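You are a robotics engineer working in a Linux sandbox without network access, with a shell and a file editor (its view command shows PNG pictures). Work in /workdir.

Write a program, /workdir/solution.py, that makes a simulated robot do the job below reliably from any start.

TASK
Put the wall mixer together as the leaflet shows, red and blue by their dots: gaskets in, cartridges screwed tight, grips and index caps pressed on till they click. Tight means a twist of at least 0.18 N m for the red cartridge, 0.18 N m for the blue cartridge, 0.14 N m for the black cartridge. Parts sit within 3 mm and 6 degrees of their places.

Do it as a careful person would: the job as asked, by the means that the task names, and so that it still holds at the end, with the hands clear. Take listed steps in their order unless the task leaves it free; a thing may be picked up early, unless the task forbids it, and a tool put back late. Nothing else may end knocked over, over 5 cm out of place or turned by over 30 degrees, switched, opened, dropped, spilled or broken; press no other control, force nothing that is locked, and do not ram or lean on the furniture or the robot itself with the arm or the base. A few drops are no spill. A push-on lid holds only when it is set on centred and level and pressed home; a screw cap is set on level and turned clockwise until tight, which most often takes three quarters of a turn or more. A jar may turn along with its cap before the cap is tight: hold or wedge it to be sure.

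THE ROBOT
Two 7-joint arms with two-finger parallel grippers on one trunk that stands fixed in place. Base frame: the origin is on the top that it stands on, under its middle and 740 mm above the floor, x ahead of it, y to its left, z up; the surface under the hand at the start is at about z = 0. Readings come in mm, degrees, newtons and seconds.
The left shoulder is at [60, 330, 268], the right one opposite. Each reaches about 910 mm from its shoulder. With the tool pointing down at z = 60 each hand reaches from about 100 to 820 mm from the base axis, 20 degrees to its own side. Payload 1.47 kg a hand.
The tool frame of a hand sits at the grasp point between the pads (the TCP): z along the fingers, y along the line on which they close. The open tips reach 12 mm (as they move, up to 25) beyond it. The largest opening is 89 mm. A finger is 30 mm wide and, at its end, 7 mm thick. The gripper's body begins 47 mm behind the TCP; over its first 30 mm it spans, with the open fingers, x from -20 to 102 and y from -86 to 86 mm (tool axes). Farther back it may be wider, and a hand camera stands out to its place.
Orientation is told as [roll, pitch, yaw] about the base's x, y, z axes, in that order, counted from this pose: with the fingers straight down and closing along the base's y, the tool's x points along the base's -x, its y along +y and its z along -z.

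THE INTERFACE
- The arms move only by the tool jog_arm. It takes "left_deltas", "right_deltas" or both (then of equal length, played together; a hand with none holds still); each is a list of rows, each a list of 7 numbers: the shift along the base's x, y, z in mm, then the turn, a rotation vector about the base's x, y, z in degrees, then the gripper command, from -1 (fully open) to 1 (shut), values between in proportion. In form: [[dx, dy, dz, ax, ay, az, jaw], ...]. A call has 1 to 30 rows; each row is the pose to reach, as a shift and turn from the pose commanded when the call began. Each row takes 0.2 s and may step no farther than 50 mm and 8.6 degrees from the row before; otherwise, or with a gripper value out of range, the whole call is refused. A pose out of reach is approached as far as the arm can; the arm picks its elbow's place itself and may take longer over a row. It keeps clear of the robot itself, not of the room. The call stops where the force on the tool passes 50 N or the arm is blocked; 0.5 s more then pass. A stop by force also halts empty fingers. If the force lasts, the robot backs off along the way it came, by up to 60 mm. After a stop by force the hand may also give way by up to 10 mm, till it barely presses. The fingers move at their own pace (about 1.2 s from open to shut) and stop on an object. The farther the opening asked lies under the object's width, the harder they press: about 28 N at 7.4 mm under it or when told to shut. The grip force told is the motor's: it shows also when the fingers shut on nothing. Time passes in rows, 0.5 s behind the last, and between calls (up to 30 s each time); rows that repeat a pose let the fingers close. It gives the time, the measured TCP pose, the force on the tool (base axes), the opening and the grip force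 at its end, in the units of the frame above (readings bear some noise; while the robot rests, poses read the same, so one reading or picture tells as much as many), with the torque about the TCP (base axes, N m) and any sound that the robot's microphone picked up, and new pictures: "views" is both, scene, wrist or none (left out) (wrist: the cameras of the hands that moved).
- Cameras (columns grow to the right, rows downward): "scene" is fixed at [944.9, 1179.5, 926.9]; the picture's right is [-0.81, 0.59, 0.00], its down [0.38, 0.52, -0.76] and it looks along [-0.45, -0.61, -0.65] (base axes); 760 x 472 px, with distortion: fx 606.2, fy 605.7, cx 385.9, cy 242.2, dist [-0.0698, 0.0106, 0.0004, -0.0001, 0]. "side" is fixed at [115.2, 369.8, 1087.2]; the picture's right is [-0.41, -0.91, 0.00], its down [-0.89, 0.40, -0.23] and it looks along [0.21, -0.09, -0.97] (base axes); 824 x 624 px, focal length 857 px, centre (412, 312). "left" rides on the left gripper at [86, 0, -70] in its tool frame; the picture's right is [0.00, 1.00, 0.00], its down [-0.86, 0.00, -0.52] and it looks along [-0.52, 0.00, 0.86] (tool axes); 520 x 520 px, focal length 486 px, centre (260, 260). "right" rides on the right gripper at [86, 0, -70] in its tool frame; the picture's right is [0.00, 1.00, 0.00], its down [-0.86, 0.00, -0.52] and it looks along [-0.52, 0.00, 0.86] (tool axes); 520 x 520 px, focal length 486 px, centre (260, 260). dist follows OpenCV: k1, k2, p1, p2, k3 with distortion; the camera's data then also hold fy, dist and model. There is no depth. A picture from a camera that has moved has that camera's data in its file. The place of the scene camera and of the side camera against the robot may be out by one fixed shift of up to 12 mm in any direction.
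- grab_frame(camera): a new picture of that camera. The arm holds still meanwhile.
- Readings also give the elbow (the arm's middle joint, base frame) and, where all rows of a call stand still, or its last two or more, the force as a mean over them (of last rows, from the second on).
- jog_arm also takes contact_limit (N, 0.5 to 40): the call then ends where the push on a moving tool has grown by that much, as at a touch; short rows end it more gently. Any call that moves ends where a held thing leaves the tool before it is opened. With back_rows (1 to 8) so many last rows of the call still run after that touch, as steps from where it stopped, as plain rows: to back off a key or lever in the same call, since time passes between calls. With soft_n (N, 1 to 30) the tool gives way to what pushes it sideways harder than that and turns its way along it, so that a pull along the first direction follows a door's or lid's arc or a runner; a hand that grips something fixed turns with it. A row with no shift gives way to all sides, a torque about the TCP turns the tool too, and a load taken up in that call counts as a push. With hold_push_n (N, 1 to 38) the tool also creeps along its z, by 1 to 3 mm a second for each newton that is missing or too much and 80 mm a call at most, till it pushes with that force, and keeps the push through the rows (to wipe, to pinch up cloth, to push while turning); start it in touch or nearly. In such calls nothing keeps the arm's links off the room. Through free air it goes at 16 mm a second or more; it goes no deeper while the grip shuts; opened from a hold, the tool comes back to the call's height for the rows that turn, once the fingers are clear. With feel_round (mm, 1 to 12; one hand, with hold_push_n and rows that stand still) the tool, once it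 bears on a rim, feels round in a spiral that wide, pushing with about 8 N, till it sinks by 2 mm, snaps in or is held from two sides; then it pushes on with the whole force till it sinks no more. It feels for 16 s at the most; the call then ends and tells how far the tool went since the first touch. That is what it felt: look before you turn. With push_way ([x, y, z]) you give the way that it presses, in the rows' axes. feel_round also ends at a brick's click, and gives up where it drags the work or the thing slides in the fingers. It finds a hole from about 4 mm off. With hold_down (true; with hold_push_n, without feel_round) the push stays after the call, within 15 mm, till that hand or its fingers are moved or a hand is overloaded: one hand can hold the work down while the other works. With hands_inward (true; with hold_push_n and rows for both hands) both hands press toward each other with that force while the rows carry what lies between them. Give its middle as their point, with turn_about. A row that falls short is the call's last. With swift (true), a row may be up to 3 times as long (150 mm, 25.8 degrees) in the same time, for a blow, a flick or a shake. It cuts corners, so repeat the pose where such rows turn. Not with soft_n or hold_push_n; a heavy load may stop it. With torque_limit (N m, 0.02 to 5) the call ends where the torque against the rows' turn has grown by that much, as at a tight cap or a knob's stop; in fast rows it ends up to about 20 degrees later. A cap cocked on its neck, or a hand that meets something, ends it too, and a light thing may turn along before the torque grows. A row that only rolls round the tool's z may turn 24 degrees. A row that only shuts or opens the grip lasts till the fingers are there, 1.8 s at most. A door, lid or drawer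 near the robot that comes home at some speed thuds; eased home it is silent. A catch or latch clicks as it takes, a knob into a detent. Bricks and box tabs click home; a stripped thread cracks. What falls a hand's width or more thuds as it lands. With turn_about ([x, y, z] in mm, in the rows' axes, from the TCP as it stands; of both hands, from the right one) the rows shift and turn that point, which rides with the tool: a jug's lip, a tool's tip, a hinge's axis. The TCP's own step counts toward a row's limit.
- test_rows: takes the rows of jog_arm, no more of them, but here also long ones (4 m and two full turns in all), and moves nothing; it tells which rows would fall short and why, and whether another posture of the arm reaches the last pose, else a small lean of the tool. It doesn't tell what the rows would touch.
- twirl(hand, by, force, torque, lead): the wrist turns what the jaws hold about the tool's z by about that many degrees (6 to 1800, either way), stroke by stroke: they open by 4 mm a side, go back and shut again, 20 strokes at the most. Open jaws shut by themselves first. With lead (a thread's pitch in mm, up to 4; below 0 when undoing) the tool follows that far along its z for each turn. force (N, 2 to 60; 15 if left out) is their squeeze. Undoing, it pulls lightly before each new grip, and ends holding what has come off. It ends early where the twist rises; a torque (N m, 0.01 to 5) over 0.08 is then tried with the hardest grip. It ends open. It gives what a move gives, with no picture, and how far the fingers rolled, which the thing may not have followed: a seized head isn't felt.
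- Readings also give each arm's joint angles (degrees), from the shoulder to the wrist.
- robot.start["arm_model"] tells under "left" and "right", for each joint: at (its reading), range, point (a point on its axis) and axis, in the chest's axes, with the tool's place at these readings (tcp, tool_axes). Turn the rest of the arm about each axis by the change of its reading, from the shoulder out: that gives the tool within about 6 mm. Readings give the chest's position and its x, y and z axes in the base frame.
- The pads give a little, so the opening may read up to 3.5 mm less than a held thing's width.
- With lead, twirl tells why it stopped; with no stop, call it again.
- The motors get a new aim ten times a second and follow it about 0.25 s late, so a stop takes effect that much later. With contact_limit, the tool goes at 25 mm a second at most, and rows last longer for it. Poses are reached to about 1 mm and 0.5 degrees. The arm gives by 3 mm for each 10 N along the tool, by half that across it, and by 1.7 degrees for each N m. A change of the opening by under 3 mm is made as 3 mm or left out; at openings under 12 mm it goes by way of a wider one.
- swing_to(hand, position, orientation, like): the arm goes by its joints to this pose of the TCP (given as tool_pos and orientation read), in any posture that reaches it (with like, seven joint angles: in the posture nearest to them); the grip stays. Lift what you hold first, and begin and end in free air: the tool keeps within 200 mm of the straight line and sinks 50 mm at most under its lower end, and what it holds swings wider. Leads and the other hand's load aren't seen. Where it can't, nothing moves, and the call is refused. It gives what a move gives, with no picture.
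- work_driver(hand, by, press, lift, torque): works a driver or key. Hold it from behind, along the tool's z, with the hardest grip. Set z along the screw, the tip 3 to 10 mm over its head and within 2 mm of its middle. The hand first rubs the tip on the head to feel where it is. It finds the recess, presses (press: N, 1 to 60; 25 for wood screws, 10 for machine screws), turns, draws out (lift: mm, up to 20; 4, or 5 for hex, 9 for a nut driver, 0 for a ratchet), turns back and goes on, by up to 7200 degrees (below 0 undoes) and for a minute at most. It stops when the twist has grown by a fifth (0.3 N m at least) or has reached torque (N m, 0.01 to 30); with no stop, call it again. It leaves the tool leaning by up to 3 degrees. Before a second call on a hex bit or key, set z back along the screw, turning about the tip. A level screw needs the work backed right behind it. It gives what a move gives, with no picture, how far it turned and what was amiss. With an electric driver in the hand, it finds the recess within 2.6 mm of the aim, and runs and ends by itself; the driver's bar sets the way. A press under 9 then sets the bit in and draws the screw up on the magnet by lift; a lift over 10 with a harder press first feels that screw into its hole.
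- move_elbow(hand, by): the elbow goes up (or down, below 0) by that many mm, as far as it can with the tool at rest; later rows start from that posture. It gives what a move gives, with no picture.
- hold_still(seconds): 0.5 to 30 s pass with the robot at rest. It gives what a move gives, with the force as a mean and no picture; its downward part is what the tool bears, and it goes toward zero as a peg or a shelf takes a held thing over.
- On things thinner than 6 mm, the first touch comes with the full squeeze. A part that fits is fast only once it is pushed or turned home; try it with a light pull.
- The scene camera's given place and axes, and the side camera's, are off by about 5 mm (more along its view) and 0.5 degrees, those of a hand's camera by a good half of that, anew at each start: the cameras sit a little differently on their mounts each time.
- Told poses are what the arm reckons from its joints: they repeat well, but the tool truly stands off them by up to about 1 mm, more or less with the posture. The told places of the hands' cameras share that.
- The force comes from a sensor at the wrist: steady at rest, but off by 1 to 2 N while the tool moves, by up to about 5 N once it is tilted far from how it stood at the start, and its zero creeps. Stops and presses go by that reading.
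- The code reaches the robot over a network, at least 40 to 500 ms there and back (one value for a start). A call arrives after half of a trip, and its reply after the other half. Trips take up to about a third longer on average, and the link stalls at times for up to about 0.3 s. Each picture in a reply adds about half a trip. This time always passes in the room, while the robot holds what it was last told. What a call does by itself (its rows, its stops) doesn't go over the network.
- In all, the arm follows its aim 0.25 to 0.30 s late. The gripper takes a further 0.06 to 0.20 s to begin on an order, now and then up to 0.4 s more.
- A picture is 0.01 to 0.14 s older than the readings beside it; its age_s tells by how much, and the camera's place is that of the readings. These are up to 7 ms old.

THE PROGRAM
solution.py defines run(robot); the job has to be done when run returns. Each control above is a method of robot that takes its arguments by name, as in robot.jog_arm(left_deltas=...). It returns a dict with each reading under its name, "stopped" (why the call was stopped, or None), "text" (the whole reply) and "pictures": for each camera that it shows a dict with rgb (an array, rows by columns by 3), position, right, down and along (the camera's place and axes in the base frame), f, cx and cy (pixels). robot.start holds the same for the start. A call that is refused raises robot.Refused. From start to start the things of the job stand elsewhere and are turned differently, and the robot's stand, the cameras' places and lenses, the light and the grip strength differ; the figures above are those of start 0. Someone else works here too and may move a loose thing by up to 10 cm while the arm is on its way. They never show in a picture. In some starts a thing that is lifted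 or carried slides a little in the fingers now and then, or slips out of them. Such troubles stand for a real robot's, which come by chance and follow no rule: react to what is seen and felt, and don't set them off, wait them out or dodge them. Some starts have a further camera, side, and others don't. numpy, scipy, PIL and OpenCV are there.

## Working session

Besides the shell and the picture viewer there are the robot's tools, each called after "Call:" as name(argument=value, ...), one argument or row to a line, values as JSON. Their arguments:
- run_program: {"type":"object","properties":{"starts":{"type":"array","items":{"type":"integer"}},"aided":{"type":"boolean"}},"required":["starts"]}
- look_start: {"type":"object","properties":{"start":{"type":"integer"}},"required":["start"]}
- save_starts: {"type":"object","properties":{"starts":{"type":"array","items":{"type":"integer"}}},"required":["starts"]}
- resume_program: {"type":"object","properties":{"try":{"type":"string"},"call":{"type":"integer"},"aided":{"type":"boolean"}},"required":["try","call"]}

Start 0 reads:
time_s: 0.0
left_tool_pos: [360.6, 529.6, 332.0]
left_orientation: [0.0, 0.0, 0.0]
left_ft_force: [0.0, 0.0, 0.0]
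left_torque: [0.0, 0.0, 0.0]
left_grip_width: 88.9
left_gripper_force: 0.0
left_joint angles: [-46.0, -23.3, 9.9, 122.3, 4.0, 80.8, 142.5]
left_elbow: [19.1, 275.1, 557.8]
right_tool_pos: [462.7, 5.1, 346.3]
right_orientation: [0.0, -0.1, -0.1]
right_ft_force: [0.0, 0.0, 0.0]
right_torque: [0.0, 0.0, 0.0]
right_grip_width: 88.9
right_gripper_force: 0.1
right_joint angles: [29.2, 9.5, 11.9, 86.1, -2.0, 84.5, -138.8]
right_elbow: [140.9, -271.8, 548.0]
chest position: [-0.1, -0.1, 268.0]
chest axes: [[1.0, -0.0002, 0.0], [0.0002, 1.0, 0.0], [0.0, 0.0, 1.0]]
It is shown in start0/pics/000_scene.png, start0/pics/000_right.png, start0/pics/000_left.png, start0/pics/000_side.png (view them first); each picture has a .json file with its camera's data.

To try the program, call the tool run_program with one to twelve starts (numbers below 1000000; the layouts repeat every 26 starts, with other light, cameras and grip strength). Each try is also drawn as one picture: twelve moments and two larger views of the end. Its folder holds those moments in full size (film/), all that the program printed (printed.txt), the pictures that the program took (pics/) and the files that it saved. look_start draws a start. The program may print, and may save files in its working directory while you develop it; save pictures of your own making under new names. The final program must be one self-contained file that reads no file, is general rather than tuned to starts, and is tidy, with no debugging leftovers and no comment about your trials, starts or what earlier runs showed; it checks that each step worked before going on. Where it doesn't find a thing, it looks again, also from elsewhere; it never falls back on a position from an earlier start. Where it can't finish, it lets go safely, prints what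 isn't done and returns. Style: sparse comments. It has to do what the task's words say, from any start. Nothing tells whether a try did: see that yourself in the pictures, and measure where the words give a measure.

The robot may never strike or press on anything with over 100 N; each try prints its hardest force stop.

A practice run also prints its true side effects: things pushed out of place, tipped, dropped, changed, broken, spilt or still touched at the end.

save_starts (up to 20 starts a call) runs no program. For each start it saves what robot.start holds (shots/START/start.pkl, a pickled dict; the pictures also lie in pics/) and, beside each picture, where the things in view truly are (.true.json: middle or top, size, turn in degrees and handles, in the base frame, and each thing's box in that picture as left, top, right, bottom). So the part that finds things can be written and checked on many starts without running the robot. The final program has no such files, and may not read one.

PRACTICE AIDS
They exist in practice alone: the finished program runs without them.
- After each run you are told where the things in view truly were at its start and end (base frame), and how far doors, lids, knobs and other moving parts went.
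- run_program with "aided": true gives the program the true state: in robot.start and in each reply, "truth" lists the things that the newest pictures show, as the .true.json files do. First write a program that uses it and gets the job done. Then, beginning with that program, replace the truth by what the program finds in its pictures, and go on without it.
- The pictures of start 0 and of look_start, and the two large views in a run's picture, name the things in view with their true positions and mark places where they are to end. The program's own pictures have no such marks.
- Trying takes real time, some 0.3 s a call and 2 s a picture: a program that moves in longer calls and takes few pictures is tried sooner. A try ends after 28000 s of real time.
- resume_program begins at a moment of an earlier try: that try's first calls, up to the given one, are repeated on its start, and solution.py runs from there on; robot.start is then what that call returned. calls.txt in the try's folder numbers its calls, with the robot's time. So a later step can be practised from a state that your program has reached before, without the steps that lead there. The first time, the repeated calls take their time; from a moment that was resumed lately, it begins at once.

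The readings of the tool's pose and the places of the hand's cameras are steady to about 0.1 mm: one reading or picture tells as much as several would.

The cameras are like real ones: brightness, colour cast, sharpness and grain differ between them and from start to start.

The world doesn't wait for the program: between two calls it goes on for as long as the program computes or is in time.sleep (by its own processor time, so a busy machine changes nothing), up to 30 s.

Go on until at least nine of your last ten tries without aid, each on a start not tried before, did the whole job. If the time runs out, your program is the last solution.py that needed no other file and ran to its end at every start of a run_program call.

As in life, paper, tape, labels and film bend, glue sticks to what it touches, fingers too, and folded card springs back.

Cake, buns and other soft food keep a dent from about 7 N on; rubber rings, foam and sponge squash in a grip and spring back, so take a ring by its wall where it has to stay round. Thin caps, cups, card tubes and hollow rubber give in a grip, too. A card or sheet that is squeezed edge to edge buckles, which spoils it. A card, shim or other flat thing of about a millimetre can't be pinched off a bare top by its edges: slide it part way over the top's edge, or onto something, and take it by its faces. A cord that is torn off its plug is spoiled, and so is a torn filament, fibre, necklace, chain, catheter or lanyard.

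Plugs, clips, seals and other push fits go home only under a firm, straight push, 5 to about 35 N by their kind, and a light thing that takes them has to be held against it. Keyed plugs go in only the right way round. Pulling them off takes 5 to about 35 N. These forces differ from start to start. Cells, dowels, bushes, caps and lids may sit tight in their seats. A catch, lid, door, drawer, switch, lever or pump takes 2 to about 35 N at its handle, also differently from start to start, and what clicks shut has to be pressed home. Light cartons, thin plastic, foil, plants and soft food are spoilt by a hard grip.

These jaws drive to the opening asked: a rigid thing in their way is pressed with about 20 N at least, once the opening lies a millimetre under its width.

```bash
cd /workdir && ls -laR . | head -50 && cat start0/pics/*.json; nproc; python3 -c "import cv2, scipy, numpy; print(cv2.__version__, scipy.__version__, numpy.__version__)"
```

```text
.:
total 16
drwxr-xr-x  4 agent agent 4096 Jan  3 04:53 .
drwxr-xr-x 22 root  root  4096 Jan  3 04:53 ..
drwxr-xr-x  2 agent agent 4096 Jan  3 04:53 pics
drwxr-xr-x  3 agent agent 4096 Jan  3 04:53 start0

./pics:
total 8
drwxr-xr-x 2 agent agent 4096 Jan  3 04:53 .
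drwxr-xr-x 4 agent agent 4096 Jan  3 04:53 ..

./start0:
total 12
drwxr-xr-x 3 agent agent 4096 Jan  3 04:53 .
drwxr-xr-x 4 agent agent 4096 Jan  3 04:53 ..
drwxr-xr-x 2 agent agent 4096 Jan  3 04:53 pics

./start0/pics:
total 1960
drwxr-xr-x 2 agent agent   4096 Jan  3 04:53 .
drwxr-xr-x 3 agent agent   4096 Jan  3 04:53 ..
-rw-r--r-- 1 agent agent    181 Jan  1  1970 000_left.json
-rw-r--r-- 1 agent agent 335372 Jan  1  1970 000_left.png
-rw-r--r-- 1 agent agent    190 Jan  1  1970 000_right.json
-rw-r--r-- 1 agent agent 426296 Jan  1  1970 000_right.png
-rw-r--r-- 1 agent agent    273 Jan  1  1970 000_scene.json
-rw-r--r-- 1 agent agent 472804 Jan  1  1970 000_scene.png
-rw-r--r-- 1 agent agent    196 Jan  1  1970 000_side.json
-rw-r--r-- 1 agent agent 741352 Jan  1  1970 000_side.png
{"position": [272.9, 529.5, 402.5], "right": [-0.0001, 1.0, 0.0], "down": [0.855, 0.0, 0.5186], "along": [0.5186, 0.0, -0.855], "f": 485.9, "cx": 260.0, "cy": 260.0, "age_s": 0.081}{"position": [376.9, 6.0, 415.7], "right": [0.0006, 1.0, 0.0011], "down": [0.8545, -0.0011, 0.5194], "along": [0.5194, 0.0006, -0.8545], "f": 485.9, "cx": 260.0, "cy": 260.0, "age_s": 0.063}{"position": [944.9, 1179.5, 926.9], "right": [-0.805, 0.5933, 0.0], "down": [0.3832, 0.5198, -0.7635], "along": [-0.453, -0.6146, -0.6458], "f": 606.2, "cx": 385.9, "cy": 242.2, "fy": 605.7, "dist": [-0.0698, 0.0106, 0.0004, -0.0001, 0], "model": "radial", "age_s": 0.063}{"position": [115.2, 369.8, 1087.2], "right": [-0.4108, -0.9117, 0.0], "down": [-0.8876, 0.3999, -0.2288], "along": [0.2086, -0.094, -0.9735], "f": 857.2, "cx": 412.0, "cy": 312.0, "age_s": 0.091}2
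4.12.0 1.16.1 2.3.5
```

View /workdir/start0/pics/000_scene.png

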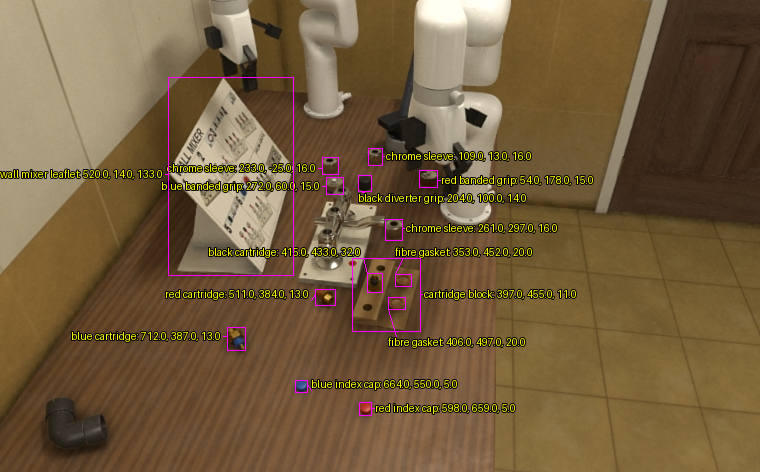

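View /workdir/start0/pics/000_side.png

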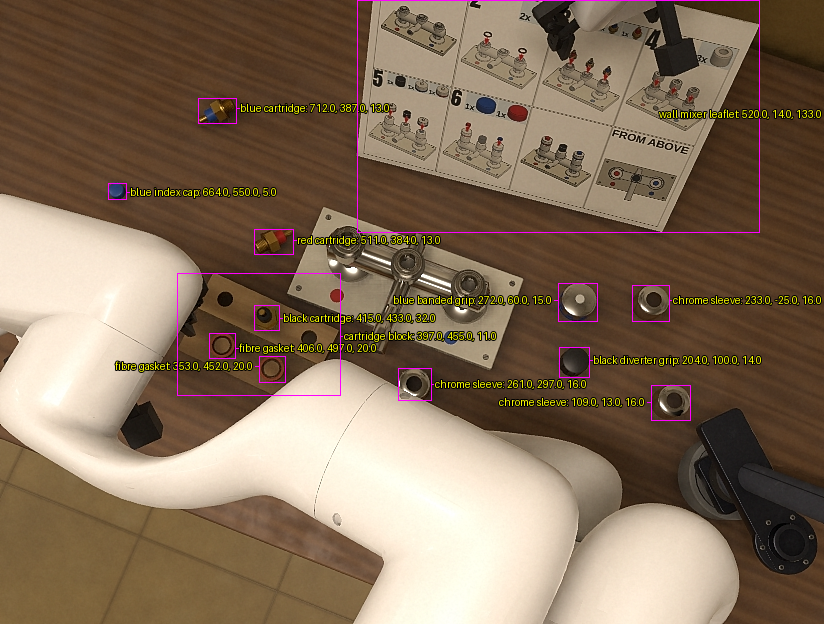

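View /workdir/start0/pics/000_left.png

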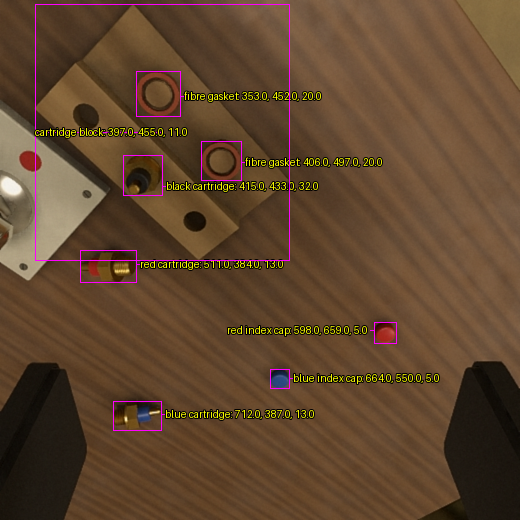

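View /workdir/start0/pics/000_right.png

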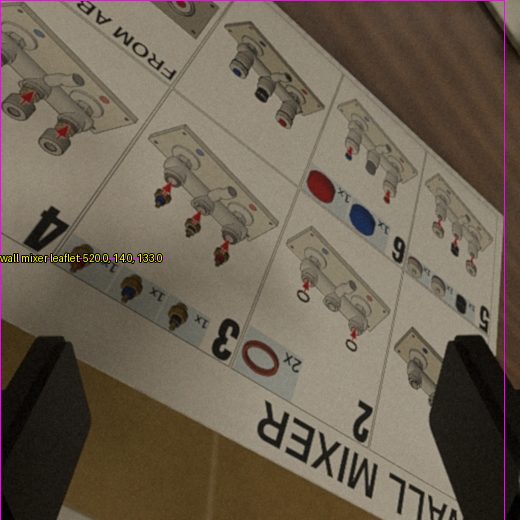

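Call:
save_starts(
  starts=[0,1,2,3,4,5,6,7,8,9,10,11,12,13,14,15],
)

```text
shots/0: start.pkl, pics/000_scene.true.json, pics/000_right.true.json, pics/000_left.true.json, pics/000_side.true.json
shots/1: start.pkl, pics/000_scene.true.json, pics/000_right.true.json, pics/000_left.true.json, pics/000_side.true.json
shots/2: start.pkl, pics/000_scene.true.json, pics/000_right.true.json, pics/000_left.true.json, pics/000_side.true.json
shots/3: start.pkl, pics/000_scene.true.json, pics/000_right.true.json, pics/000_left.true.json, pics/000_side.true.json
shots/4: start.pkl, pics/000_scene.true.json, pics/000_right.true.json, pics/000_left.true.json, pics/000_side.true.json
shots/5: start.pkl, pics/000_scene.true.json, pics/000_right.true.json, pics/000_left.true.json, pics/000_side.true.json
shots/6: start.pkl, pics/000_scene.true.json, pics/000_right.true.json, pics/000_left.true.json, pics/000_side.true.json
shots/7: start.pkl, pics/000_scene.true.json, pics/000_right.true.json, pics/000_left.true.json, pics/000_side.true.json
shots/8: start.pkl, pics/000_scene.true.json, pics/000_right.true.json, pics/000_left.true.json, pics/000_side.true.json
shots/9: start.pkl, pics/000_scene.true.json, pics/000_right.true.json, pics/000_left.true.json, pics/000_side.true.json
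shots/10: start.pkl, pics/000_scene.true.json, pics/000_right.true.json, pics/000_left.true.json, pics/000_side.true.json
shots/11: start.pkl, pics/000_scene.true.json, pics/000_right.true.json, pics/000_left.true.json, pics/000_side.true.json
shots/12: start.pkl, pics/000_scene.true.json, pics/000_right.true.json, pics/000_left.true.json, pics/000_side.true.json
shots/13: start.pkl, pics/000_scene.true.json, pics/000_right.true.json, pics/000_left.true.json, pics/000_side.true.json
shots/14: start.pkl, pics/000_scene.true.json, pics/000_right.true.json, pics/000_left.true.json, pics/000_side.true.json
shots/15: start.pkl, pics/000_scene.true.json, pics/000_right.true.json, pics/000_left.true.json, pics/000_side.true.json
```

```bash
cd /workdir && ls shots/0 shots/0/pics; cat shots/0/pics/000_scene.true.json; echo; python3 -c "
import pickle
d=pickle.load(open('shots/0/start.pkl','rb'))
for k,v in d.items():
    if k=='pictures':
        for c,p in v.items(): print(c,{a:(b if a!='rgb' else b.shape) for a,b in p.items()})
    else: print(k,v)
"
```

```text
shots/0:
pics
start.pkl

shots/0/pics:
000_left.json
000_left.png
000_left.true.json
000_right.json
000_right.png
000_right.true.json
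000_scene.json
000_scene.png
000_scene.true.json
000_side.json
000_side.png
000_side.true.json
{"time_s": 0.0, "things": [{"name": "fibre gasket", "centre": [406.0, 497.0, 20.0], "size": [32.0, 31.0, 4.0], "yaw": -139.0, "tilt": 0, "foot_top_z": [18.0, 22.0], "box": [388, 297, 405, 309]}, {"name": "chrome sleeve", "centre": [261.0, 297.0, 16.0], "size": [41.0, 40.0, 31.0], "yaw": -178.0, "tilt": 0, "foot_top_z": [0.0, 31.0], "box": [385, 219, 402, 240]}, {"name": "fibre gasket", "centre": [353.0, 452.0, 20.0], "size": [32.0, 31.0, 4.0], "yaw": -139.0, "tilt": 0, "foot_top_z": [18.0, 22.0], "box": [395, 274, 411, 286]}, {"name": "chrome sleeve", "centre": [233.0, -25.0, 16.0], "size": [41.0, 40.0, 31.0], "yaw": -16.0, "tilt": 0, "foot_top_z": [0.0, 31.0], "box": [322, 157, 338, 174]}, {"name": "chrome sleeve", "centre": [109.0, 13.0, 16.0], "size": [41.0, 40.0, 31.0], "yaw": 147.0, "tilt": 0, "foot_top_z": [0.0, 31.0], "box": [368, 148, 382, 165]}, {"name": "red cartridge", "centre": [511.0, 384.0, 13.0], "size": [30.0, 30.0, 52.0], "yaw": -83.0, "tilt": 100, "foot_top_z": [-6.0, 32.0], "box": [315, 289, 335, 305]}, {"name": "red banded grip", "centre": [54.0, 178.0, 15.0], "size": [45.0, 45.0, 30.0], "yaw": -73.0, "tilt": 0, "foot_top_z": [0.0, 30.0], "box": [419, 170, 437, 187]}, {"name": "red index cap", "centre": [598.0, 659.0, 5.0], "size": [21.0, 21.0, 10.0], "yaw": -50.0, "tilt": 0, "foot_top_z": [0.0, 11.0], "box": [359, 402, 371, 415]}, {"name": "blue cartridge", "centre": [712.0, 387.0, 13.0], "size": [30.0, 30.0, 52.0], "yaw": 91.0, "tilt": 100, "foot_top_z": [-6.0, 32.0], "box": [227, 327, 245, 350]}, {"name": "blue banded grip", "centre": [272.0, 60.0, 15.0], "size": [45.0, 45.0, 30.0], "yaw": -170.0, "tilt": 0, "foot_top_z": [0.0, 30.0], "box": [326, 177, 343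, 194]}, {"name": "blue index cap", "centre": [664.0, 550.0, 5.0], "size": [21.0, 21.0, 10.0], "yaw": -54.0, "tilt": 0, "foot_top_z": [0.0, 11.0], "box": [295, 380, 307, 392]}, {"name": "black cartridge", "centre": [415.0, 433.0, 32.0], "size": [30.0, 30.0, 52.0], "yaw": -105.0, "tilt": 0, "foot_top_z": [6.0, 58.0], "box": [367, 273, 382, 292]}, {"name": "black diverter grip", "centre": [204.0, 100.0, 14.0], "size": [34.0, 34.0, 28.0], "yaw": 55.0, "tilt": 0, "foot_top_z": [0.0, 28.0], "box": [358, 175, 371, 191]}, {"name": "wall mixer leaflet", "centre": [520.0, 14.0, 133.0], "size": [420.0, 193.0, 265.0], "yaw": -129.0, "tilt": 0, "foot_top_z": [0.0, 265.0], "box": [168, 77, 293, 275]}, {"name": "cartridge block", "centre": [397.0, 455.0, 11.0], "size": [180.0, 108.0, 21.0], "yaw": -139.0, "tilt": 0, "foot_top_z": [0.0, 21.0], "box": [352, 258, 420, 331]}]}
stopped None
text time_s: 0.0
left_tool_pos: [360.6, 529.6, 332.0]
left_orientation: [0.0, 0.0, 0.0]
left_ft_force: [0.0, 0.0, 0.0]
left_torque: [0.0, 0.0, 0.0]
left_grip_width: 88.9
left_gripper_force: 0.0
left_joint angles: [-46.0, -23.3, 9.9, 122.3, 4.0, 80.8, 142.5]
left_elbow: [19.1, 275.1, 557.8]
right_tool_pos: [462.7, 5.1, 346.3]
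right_orientation: [0.0, -0.1, -0.1]
right_ft_force: [0.0, 0.0, 0.0]
right_torque: [0.0, 0.0, 0.0]
right_grip_width: 88.9
right_gripper_force: 0.1
right_joint angles: [29.2, 9.5, 11.9, 86.1, -2.0, 84.5, -138.8]
right_elbow: [140.9, -271.8, 548.0]
chest position: [-0.1, -0.1, 268.0]
chest axes: [[1.0, -0.0002, 0.0], [0.0002, 1.0, 0.0], [0.0, 0.0, 1.0]]
time_s 0.0
left_tool_pos [360.6, 529.6, 332.0]
left_orientation [0.0, 0.0, 0.0]
left_ft_force [0.0, 0.0, 0.0]
left_torque [0.0, 0.0, 0.0]
left_grip_width 88.9
left_gripper_force 0.0
left_joint angles [-46.0, -23.3, 9.9, 122.3, 4.0, 80.8, 142.5]
left_elbow [19.1, 275.1, 557.8]
right_tool_pos [462.7, 5.1, 346.3]
right_orientation [0.0, -0.1, -0.1]
right_ft_force [0.0, 0.0, 0.0]
right_torque [0.0, 0.0, 0.0]
right_grip_width 88.9
right_gripper_force 0.1
right_joint angles [29.2, 9.5, 11.9, 86.1, -2.0, 84.5, -138.8]
right_elbow [140.9, -271.8, 548.0]
chest position [-0.1, -0.1, 268.0]
chest axes [[1.0, -0.0002, 0.0], [0.0002, 1.0, 0.0], [0.0, 0.0, 1.0]]
scene {'position': array([ 944.9, 1179.5,  926.9]), 'right': array([-0.805 ,  0.5933,  0.    ]), 'down': array([ 0.3832,  0.5198, -0.7635]), 'along': array([-0.453 , -0.6146, -0.6458]), 'f': 606.2, 'cx': 385.9, 'cy': 242.2, 'fy': 605.7, 'dist': array([-0.0698,  0.0106,  0.0004, -0.0001,  0.    ]), 'model': 'radial', 'age_s': 0.063, 'rgb': (472, 760, 3)}
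right {'position': array([376.9,   6. , 415.7]), 'right': array([6.0e-04, 1.0e+00, 1.1e-03]), 'down': array([ 0.8545, -0.0011,  0.5194]), 'along': array([ 5.194e-01,  6.000e-04, -8.545e-01]), 'f': 485.9, 'cx': 260.0, 'cy': 260.0, 'age_s': 0.063, 'rgb': (520, 520, 3)}
left {'position': array([272.9, 529.5, 402.5]), 'right': array([-1.e-04,  1.e+00,  0.e+00]), 'down': array([0.855 , 0.    , 0.5186]), 'along': array([ 0.5186,  0.    , -0.855 ]), 'f': 485.9, 'cx': 260.0, 'cy': 260.0, 'age_s': 0.081, 'rgb': (520, 520, 3)}
side {'position': array([ 115.2,  369.8, 1087.2]), 'right': array([-0.4108, -0.9117,  0.    ]), 'down': array([-0.8876,  0.3999, -0.2288]), 'along': array([ 0.2086, -0.094 , -0.9735]), 'f': 857.2, 'cx': 412.0, 'cy': 312.0, 'age_s': 0.091, 'rgb': (624, 824, 3)}
arm_model {'left': {'at': [-45.96, -23.29, 9.9, 122.26, 3.96, 80.76, 142.51], 'range': [[-175.0, 175.0], [-116.0, 118.0], [-175.0, 175.0], [-3.0, 181.0], [-175.0, 175.0], [-95.0, 178.0], [-175.0, 175.0]], 'point': [[60.0, 330.0, 0.0], [60.0, 330.0, 0.0], [-20.5, 246.7, 269.2], [19.0, 274.6, 289.6], [300.3, 483.6, 310.8], [300.3, 483.6, 310.8], [360.6, 529.9, 213.8]], 'axis': [[0.0, 0.0, -1.0], [-0.7189, 0.6952, 0.0], [0.2749, 0.2843, -0.9185], [-0.5983, 0.7984, 0.068], [-0.7832, -0.6007, 0.1608], [-0.6086, 0.7935, -0.0002], [0.0001, 0.0003, 1.0]], 'slides': [False, False, False, False, False, False, False], 'tcp': [360.6, 529.8, 64.0], 'tool_axes': [[-1.0, 0.0001, 0.0001], [0.0001, 1.0, -0.0003], [-0.0001, -0.0003, -1.0]]}, 'right': {'at': [29.19, 9.54, 11.94, 86.13, -1.99, 84.46, -138.79], 'range': [[-175.0, 175.0], [-116.0, 118.0], [-175.0, 175.0], [-3.0, 181.0], [-175.0, 175.0], [-95.0, 178.0], [-175.0, 175.0]], 'point': [[60.0, -330.0, 0.0], [60.0, -330.0, 0.0], [102.4, -306.3, 289.0], [141.3, -272.1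, 280.5], [405.3, -44.9, 325.0], [405.3, -44.9, 325.0], [462.6, 5.2, 228.1]], 'axis': [[0.0, 0.0, 1.0], [-0.4877, 0.873, 0.0], [0.1447, 0.0809, 0.9862], [-0.6553, 0.7546, 0.0343], [0.7494, 0.6552, -0.0952], [-0.6582, 0.7528, -0.0002], [0.0011, 0.0007, -1.0]], 'slides': [False, False, False, False, False, False, False], 'tcp': [462.8, 5.3, 78.3], 'tool_axes': [[-1.0, 0.0008, -0.0011], [0.0008, 1.0, 0.0007], [0.0011, 0.0007, -1.0]]}}
```

```bash
cd /workdir && mkdir -p dev tmp && cat > dev/montage.py <<'E'
import sys, cv2, numpy as np
def montage(files, cols, out, w=None, labels=None):
    ims=[cv2.imread(f) if isinstance(f,str) else f for f in files]
    if w: ims=[cv2.resize(i,(w,int(i.shape[0]*w/i.shape[1])),interpolation=cv2.INTER_AREA if w<i.shape[1] else cv2.INTER_CUBIC) for i in ims]
    H=max(i.shape[0] for i in ims); W=max(i.shape[1] for i in ims)
    rows=(len(ims)+cols-1)//cols
    o=np.zeros((rows*H,cols*W,3),np.uint8)
    for k,i in enumerate(ims):
        o[k//cols*H:k//cols*H+i.shape[0],k%cols*W:k%cols*W+i.shape[1]]=i
        lab=labels[k] if labels else (files[k][-28:] if isinstance(files[k],str) else '')
        cv2.putText(o,lab,(k%cols*W+3,k//cols*H+14),0,0.45,(0,255,255),1)
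    cv2.imwrite(out,o)
if __name__=='__main__':
    montage(sys.argv[4:],int(sys.argv[2]),sys.argv[1],int(sys.argv[3]) or None)
E
python3 dev/montage.py tmp/m.png 2 0 shots/{1,2,3,4,5,6}/pics/000_scene.png
python3 dev/montage.py tmp/m2.png 2 0 shots/{7,8,9,10,11,12}/pics/000_scene.png
python3 - <<'E'
import json,glob,pickle
for s in range(16):
    d=pickle.load(open(f'shots/{s}/start.pkl','rb'))
    print('==',s,d['left_tool_pos'],d['right_tool_pos'],d['chest position'],{c:(p['rgb'].shape,p['position'].tolist(),p['f']) for c,p in d['pictures'].items() if c in('scene','side')})
    T={}
    for f in glob.glob(f'shots/{s}/pics/*.true.json'):
        for t in json.load(open(f))['things']:
            T[(t['name'],tuple(t.get('centre',t.get('top',[]))))]=t
    for k in sorted(T): 
        t=T[k]; print('   ',k,t['size'],t['yaw'],t['tilt'],t['foot_top_z'], {a:b for a,b in t.items() if a not in('name','centre','size','yaw','tilt','foot_top_z','box')} or '') if s<5 else None
E
```

```text
== 0 [360.6, 529.6, 332.0] [462.7, 5.1, 346.3] [-0.1, -0.1, 268.0] {'scene': ((472, 760, 3), [944.9, 1179.5, 926.9], 606.2), 'side': ((624, 824, 3), [115.2, 369.8, 1087.2], 857.2)}
    ('black cartridge', (415.0, 433.0, 32.0)) [30.0, 30.0, 52.0] -105.0 0 [6.0, 58.0] 
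    ('black diverter grip', (204.0, 100.0, 14.0)) [34.0, 34.0, 28.0] 55.0 0 [0.0, 28.0] 
    ('blue banded grip', (272.0, 60.0, 15.0)) [45.0, 45.0, 30.0] -170.0 0 [0.0, 30.0] 
    ('blue cartridge', (712.0, 387.0, 13.0)) [30.0, 30.0, 52.0] 91.0 100 [-6.0, 32.0] 
    ('blue index cap', (664.0, 550.0, 5.0)) [21.0, 21.0, 10.0] -54.0 0 [0.0, 11.0] 
    ('cartridge block', (397.0, 455.0, 11.0)) [180.0, 108.0, 21.0] -139.0 0 [0.0, 21.0] 
    ('chrome sleeve', (109.0, 13.0, 16.0)) [41.0, 40.0, 31.0] 147.0 0 [0.0, 31.0] 
    ('chrome sleeve', (233.0, -25.0, 16.0)) [41.0, 40.0, 31.0] -16.0 0 [0.0, 31.0] 
    ('chrome sleeve', (261.0, 297.0, 16.0)) [41.0, 40.0, 31.0] -178.0 0 [0.0, 31.0] 
    ('fibre gasket', (353.0, 452.0, 20.0)) [32.0, 31.0, 4.0] -139.0 0 [18.0, 22.0] 
    ('fibre gasket', (406.0, 497.0, 20.0)) [32.0, 31.0, 4.0] -139.0 0 [18.0, 22.0] 
    ('red banded grip', (54.0, 178.0, 15.0)) [45.0, 45.0, 30.0] -73.0 0 [0.0, 30.0] 
    ('red cartridge', (511.0, 384.0, 13.0)) [30.0, 30.0, 52.0] -83.0 100 [-6.0, 32.0] 
    ('red index cap', (598.0, 659.0, 5.0)) [21.0, 21.0, 10.0] -50.0 0 [0.0, 11.0] 
    ('wall mixer leaflet', (520.0, 14.0, 133.0)) [420.0, 193.0, 265.0] -129.0 0 [0.0, 265.0] 
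== 1 [461.6, -32.4, 313.9] [550.2, -329.7, 313.2] [0.1, -0.1, 268.0] {'scene': ((472, 760, 3), [-51.3, -1102.1, 742.3], 588.5), 'side': ((624, 824, 3), [325.8, -254.5, 1102.4], 614.6)}
    ('black cartridge', (353.0, -94.0, 13.0)) [30.0, 30.0, 52.0] -37.0 100 [-6.0, 32.0] 
    ('black diverter grip', (249.0, -609.0, 14.0)) [34.0, 34.0, 28.0] 8.0 0 [0.0, 28.0] 
    ('blue banded grip', (370.0, -511.0, 15.0)) [45.0, 45.0, 30.0] 31.0 0 [0.0, 30.0] 
    ('blue cartridge', (447.0, -158.0, 13.0)) [30.0, 30.0, 52.0] 11.0 100 [-6.0, 32.0] 
    ('blue index cap', (374.0, -20.0, 5.0)) [21.0, 21.0, 10.0] -100.0 0 [0.0, 11.0] 
    ('cartridge block', (238.0, -88.0, 11.0)) [180.0, 108.0, 21.0] -90.0 0 [0.0, 21.0] 
    ('chrome sleeve', (68.0, -541.0, 16.0)) [41.0, 40.0, 31.0] 136.0 0 [0.0, 31.0] 
    ('chrome sleeve', (156.0, -327.0, 16.0)) [41.0, 40.0, 31.0] 150.0 0 [0.0, 31.0] 
    ('chrome sleeve', (157.0, -530.0, 16.0)) [41.0, 40.0, 31.0] -60.0 0 [0.0, 31.0] 
    ('fibre gasket', (212.0, -123.0, 20.0)) [32.0, 31.0, 4.0] -90.0 0 [18.0, 22.0] 
    ('fibre gasket', (212.0, -53.0, 20.0)) [32.0, 31.0, 4.0] -90.0 0 [18.0, 22.0] 
    ('pipe elbow', (640.0, 210.0, 24.0)) [95.0, 94.0, 48.0] 120.0 0 [0.0, 48.0] 
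    ('red banded grip', (368.0, -763.0, 15.0)) [45.0, 45.0, 30.0] 140.0 0 [0.0, 30.0] 
    ('red cartridge', (287.0, -194.0, 15.0)) [30.0, 30.0, 52.0] 93.0 92 [-5.0, 34.0] 
    ('red index cap', (131.0, -5.0, 5.0)) [21.0, 21.0, 10.0] -22.0 0 [0.0, 11.0] 
    ('wall mixer leaflet', (570.0, -426.0, 133.0)) [420.0, 193.0, 265.0] -84.0 0 [0.0, 265.0] 
== 2 [390.0, -31.6, 300.6] [412.0, -490.6, 311.2] [-0.1, -0.1, 267.9] {'scene': ((472, 760, 3), [1273.6, -220.8, 814.6], 606.2), 'side': ((624, 824, 3), [630.3, -59.3, 1148.5], 739.8)}
    ('black cartridge', (591.0, -428.0, 13.0)) [30.0, 30.0, 52.0] -10.0 100 [-6.0, 32.0] 
    ('black diverter grip', (325.0, -86.0, 14.0)) [34.0, 34.0, 28.0] 172.0 0 [0.0, 28.0] 
    ('blue banded grip', (189.0, -277.0, 15.0)) [45.0, 45.0, 30.0] -25.0 0 [0.0, 30.0] 
    ('blue cartridge', (642.0, -523.0, 13.0)) [30.0, 30.0, 52.0] 177.0 100 [-6.0, 32.0] 
    ('blue index cap', (667.0, -621.0, 5.0)) [21.0, 21.0, 10.0] 109.0 0 [0.0, 11.0] 
    ('cartridge block', (617.0, -281.0, 11.0)) [180.0, 108.0, 21.0] 148.0 0 [0.0, 21.0] 
    ('chrome sleeve', (58.0, -176.0, 16.0)) [41.0, 40.0, 31.0] 146.0 0 [0.0, 31.0] 
    ('chrome sleeve', (405.0, 16.0, 16.0)) [41.0, 40.0, 31.0] -140.0 0 [0.0, 31.0] 
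    ('chrome sleeve', (470.0, -167.0, 16.0)) [41.0, 40.0, 31.0] -6.0 0 [0.0, 31.0] 
    ('fibre gasket', (601.0, -241.0, 20.0)) [32.0, 31.0, 4.0] 148.0 0 [18.0, 22.0] 
    ('fibre gasket', (660.0, -278.0, 20.0)) [32.0, 31.0, 4.0] 148.0 0 [18.0, 22.0] 
    ('red banded grip', (218.0, -82.0, 15.0)) [45.0, 45.0, 30.0] 124.0 0 [0.0, 30.0] 
    ('red cartridge', (544.0, -383.0, 15.0)) [30.0, 30.0, 52.0] -42.0 92 [-5.0, 34.0] 
    ('red index cap', (710.0, -479.0, 5.0)) [21.0, 21.0, 10.0] -38.0 0 [0.0, 11.0] 
    ('wall mixer leaflet', (317.0, -561.0, 133.0)) [420.0, 193.0, 265.0] 151.0 0 [0.0, 265.0] 
== 3 [318.5, -36.9, 389.4] [69.5, -730.2, 355.7] [0.0, -0.1, 268.0] {'scene': ((472, 760, 3), [-96.6, -35.8, 776.5], 403.8), 'side': ((624, 824, 3), [185.5, -254.6, 1110.3], 594.4)}
    ('black cartridge', (189.0, -158.0, 32.0)) [30.0, 30.0, 52.0] -88.0 0 [6.0, 58.0] 
    ('black diverter grip', (194.0, -636.0, 14.0)) [34.0, 34.0, 28.0] 95.0 0 [0.0, 28.0] 
    ('blue banded grip', (340.0, -555.0, 15.0)) [45.0, 45.0, 30.0] -45.0 0 [0.0, 30.0] 
    ('blue cartridge', (353.0, -78.0, 13.0)) [30.0, 30.0, 52.0] 54.0 100 [-6.0, 32.0] 
    ('blue index cap', (352.0, -20.0, 5.0)) [21.0, 21.0, 10.0] 123.0 0 [0.0, 11.0] 
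    ('cartridge block', (164.0, -143.0, 11.0)) [180.0, 108.0, 21.0] -122.0 0 [0.0, 21.0] 
    ('chrome sleeve', (82.0, -520.0, 16.0)) [41.0, 40.0, 31.0] -151.0 0 [0.0, 31.0] 
    ('chrome sleeve', (111.0, -449.0, 16.0)) [41.0, 40.0, 31.0] 90.0 0 [0.0, 31.0] 
    ('chrome sleeve', (186.0, -437.0, 16.0)) [41.0, 40.0, 31.0] -68.0 0 [0.0, 31.0] 
    ('fibre gasket', (123.0, -158.0, 20.0)) [32.0, 31.0, 4.0] -122.0 0 [18.0, 22.0] 
    ('fibre gasket', (161.0, -99.0, 20.0)) [32.0, 31.0, 4.0] -122.0 0 [18.0, 22.0] 
    ('red banded grip', (269.0, -742.0, 15.0)) [45.0, 45.0, 30.0] 104.0 0 [0.0, 30.0] 
    ('red cartridge', (338.0, -187.0, 13.0)) [30.0, 30.0, 52.0] -129.0 100 [-6.0, 32.0] 
    ('red index cap', (314.0, 30.0, 5.0)) [21.0, 21.0, 10.0] -88.0 0 [0.0, 11.0] 
== 4 [355.9, 549.2, 378.6] [462.0, 26.7, 305.7] [0.2, 0.1, 268.0] {'scene': ((472, 760, 3), [910.1, 1240.6, 919.8], 606.2), 'side': ((624, 824, 3), [446.2, -56.9, 1448.1], 857.2)}
    ('black cartridge', (332.0, 488.0, 32.0)) [30.0, 30.0, 52.0] -96.0 0 [6.0, 58.0] 
    ('black diverter grip', (300.0, -50.0, 14.0)) [34.0, 34.0, 28.0] 119.0 0 [0.0, 28.0] 
    ('blue banded grip', (76.0, 53.0, 15.0)) [45.0, 45.0, 30.0] -133.0 0 [0.0, 30.0] 
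    ('blue cartridge', (553.0, 524.0, 13.0)) [30.0, 30.0, 52.0] -56.0 100 [-6.0, 32.0] 
    ('blue index cap', (722.0, 475.0, 5.0)) [21.0, 21.0, 10.0] -144.0 0 [0.0, 11.0] 
    ('cartridge block', (310.0, 506.0, 11.0)) [180.0, 108.0, 21.0] -130.0 0 [0.0, 21.0] 
    ('chrome sleeve', (35.0, 223.0, 16.0)) [41.0, 40.0, 31.0] -52.0 0 [0.0, 31.0] 
    ('chrome sleeve', (143.0, 145.0, 16.0)) [41.0, 40.0, 31.0] -170.0 0 [0.0, 31.0] 
    ('chrome sleeve', (280.0, 79.0, 16.0)) [41.0, 40.0, 31.0] 15.0 0 [0.0, 31.0] 
    ('fibre gasket', (268.0, 496.0, 20.0)) [32.0, 31.0, 4.0] -130.0 0 [18.0, 22.0] 
    ('fibre gasket', (312.0, 550.0, 20.0)) [32.0, 31.0, 4.0] -130.0 0 [18.0, 22.0] 
    ('red banded grip', (148.0, -108.0, 15.0)) [45.0, 45.0, 30.0] 86.0 0 [0.0, 30.0] 
    ('red cartridge', (446.0, 404.0, 13.0)) [30.0, 30.0, 52.0] 114.0 100 [-6.0, 32.0] 
    ('red index cap', (415.0, 659.0, 5.0)) [21.0, 21.0, 10.0] 147.0 0 [0.0, 11.0] 
    ('wall mixer leaflet', (589.0, 124.0, 133.0)) [420.0, 193.0, 265.0] -144.0 0 [0.0, 265.0] 
== 5 [435.8, 477.6, 367.0] [463.0, 7.8, 289.9] [-0.1, -0.1, 268.1] {'scene': ((472, 760, 3), [-189.2, -133.2, 830.4], 512.8), 'side': ((624, 824, 3), [469.2, 210.1, 1119.8], 737.6)}
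== 6 [389.0, -46.3, 336.4] [67.7, -730.2, 308.7] [0.1, 0.1, 268.1] {'scene': ((472, 760, 3), [567.2, -943.5, 788.6], 475.3), 'side': ((624, 824, 3), [100.5, -13.0, 1022.9], 547.4)}
== 7 [406.7, 495.6, 294.2] [389.7, 41.6, 312.6] [-0.1, -0.0, 268.0] {'scene': ((472, 760, 3), [817.6, 1073.9, 648.6], 459.4), 'side': ((624, 824, 3), [660.1, 331.5, 1400.6], 857.2)}
== 8 [419.1, 485.3, 294.9] [388.7, 54.5, 306.5] [0.2, 0.0, 268.0] {'scene': ((472, 760, 3), [407.3, 1188.3, 649.9], 525.3), 'side': ((624, 824, 3), [407.8, 234.2, 1100.3], 650.3)}
== 9 [389.3, -45.6, 337.2] [68.0, -730.2, 342.1] [-0.0, 0.1, 268.1] {'scene': ((472, 760, 3), [558.5, -1065.0, 680.4], 471.5), 'side': ((624, 824, 3), [-127.9, -1428.9, 862.6], 857.2)}
== 10 [356.7, 532.4, 357.1] [462.3, 20.2, 335.1] [-0.0, -0.1, 268.2] {'scene': ((472, 760, 3), [959.1, 947.9, 1106.0], 600.8), 'side': ((624, 824, 3), [71.5, 377.5, 1106.8], 763.6)}
== 11 [382.0, 435.5, 321.4] [391.3, 22.4, 380.5] [-0.1, 0.1, 268.0] {'scene': ((472, 760, 3), [687.6, 1099.3, 753.1], 492.1), 'side': ((624, 824, 3), [378.9, 238.1, 1157.0], 622.6)}
== 12 [377.0, 513.7, 291.2] [462.3, 10.8, 364.4] [-0.1, -0.1, 268.1] {'scene': ((472, 760, 3), [756.5, 960.1, 700.7], 467.0), 'side': ((624, 824, 3), [470.9, 445.1, 1072.3], 771.5)}
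== 13 [388.5, -51.4, 288.1] [67.6, -730.2, 283.3] [0.0, 0.0, 268.0] {'scene': ((472, 760, 3), [432.6, -1080.4, 716.1], 521.5), 'side': ((624, 824, 3), [-200.4, -1191.7, 430.9], 857.2)}
== 14 [392.9, 506.6, 341.5] [461.9, 34.1, 347.3] [0.1, -0.1, 268.1] {'scene': ((472, 760, 3), [769.5, 1119.7, 784.3], 478.2), 'side': ((624, 824, 3), [334.1, 838.2, 1472.8], 811.8)}
== 15 [386.2, 488.3, 381.2] [462.6, 4.7, 314.8] [-0.1, 0.0, 267.8] {'scene': ((472, 760, 3), [586.4, 1315.8, 1016.2], 606.2), 'side': ((624, 824, 3), [527.1, 298.7, 1090.9], 684.1)}
```

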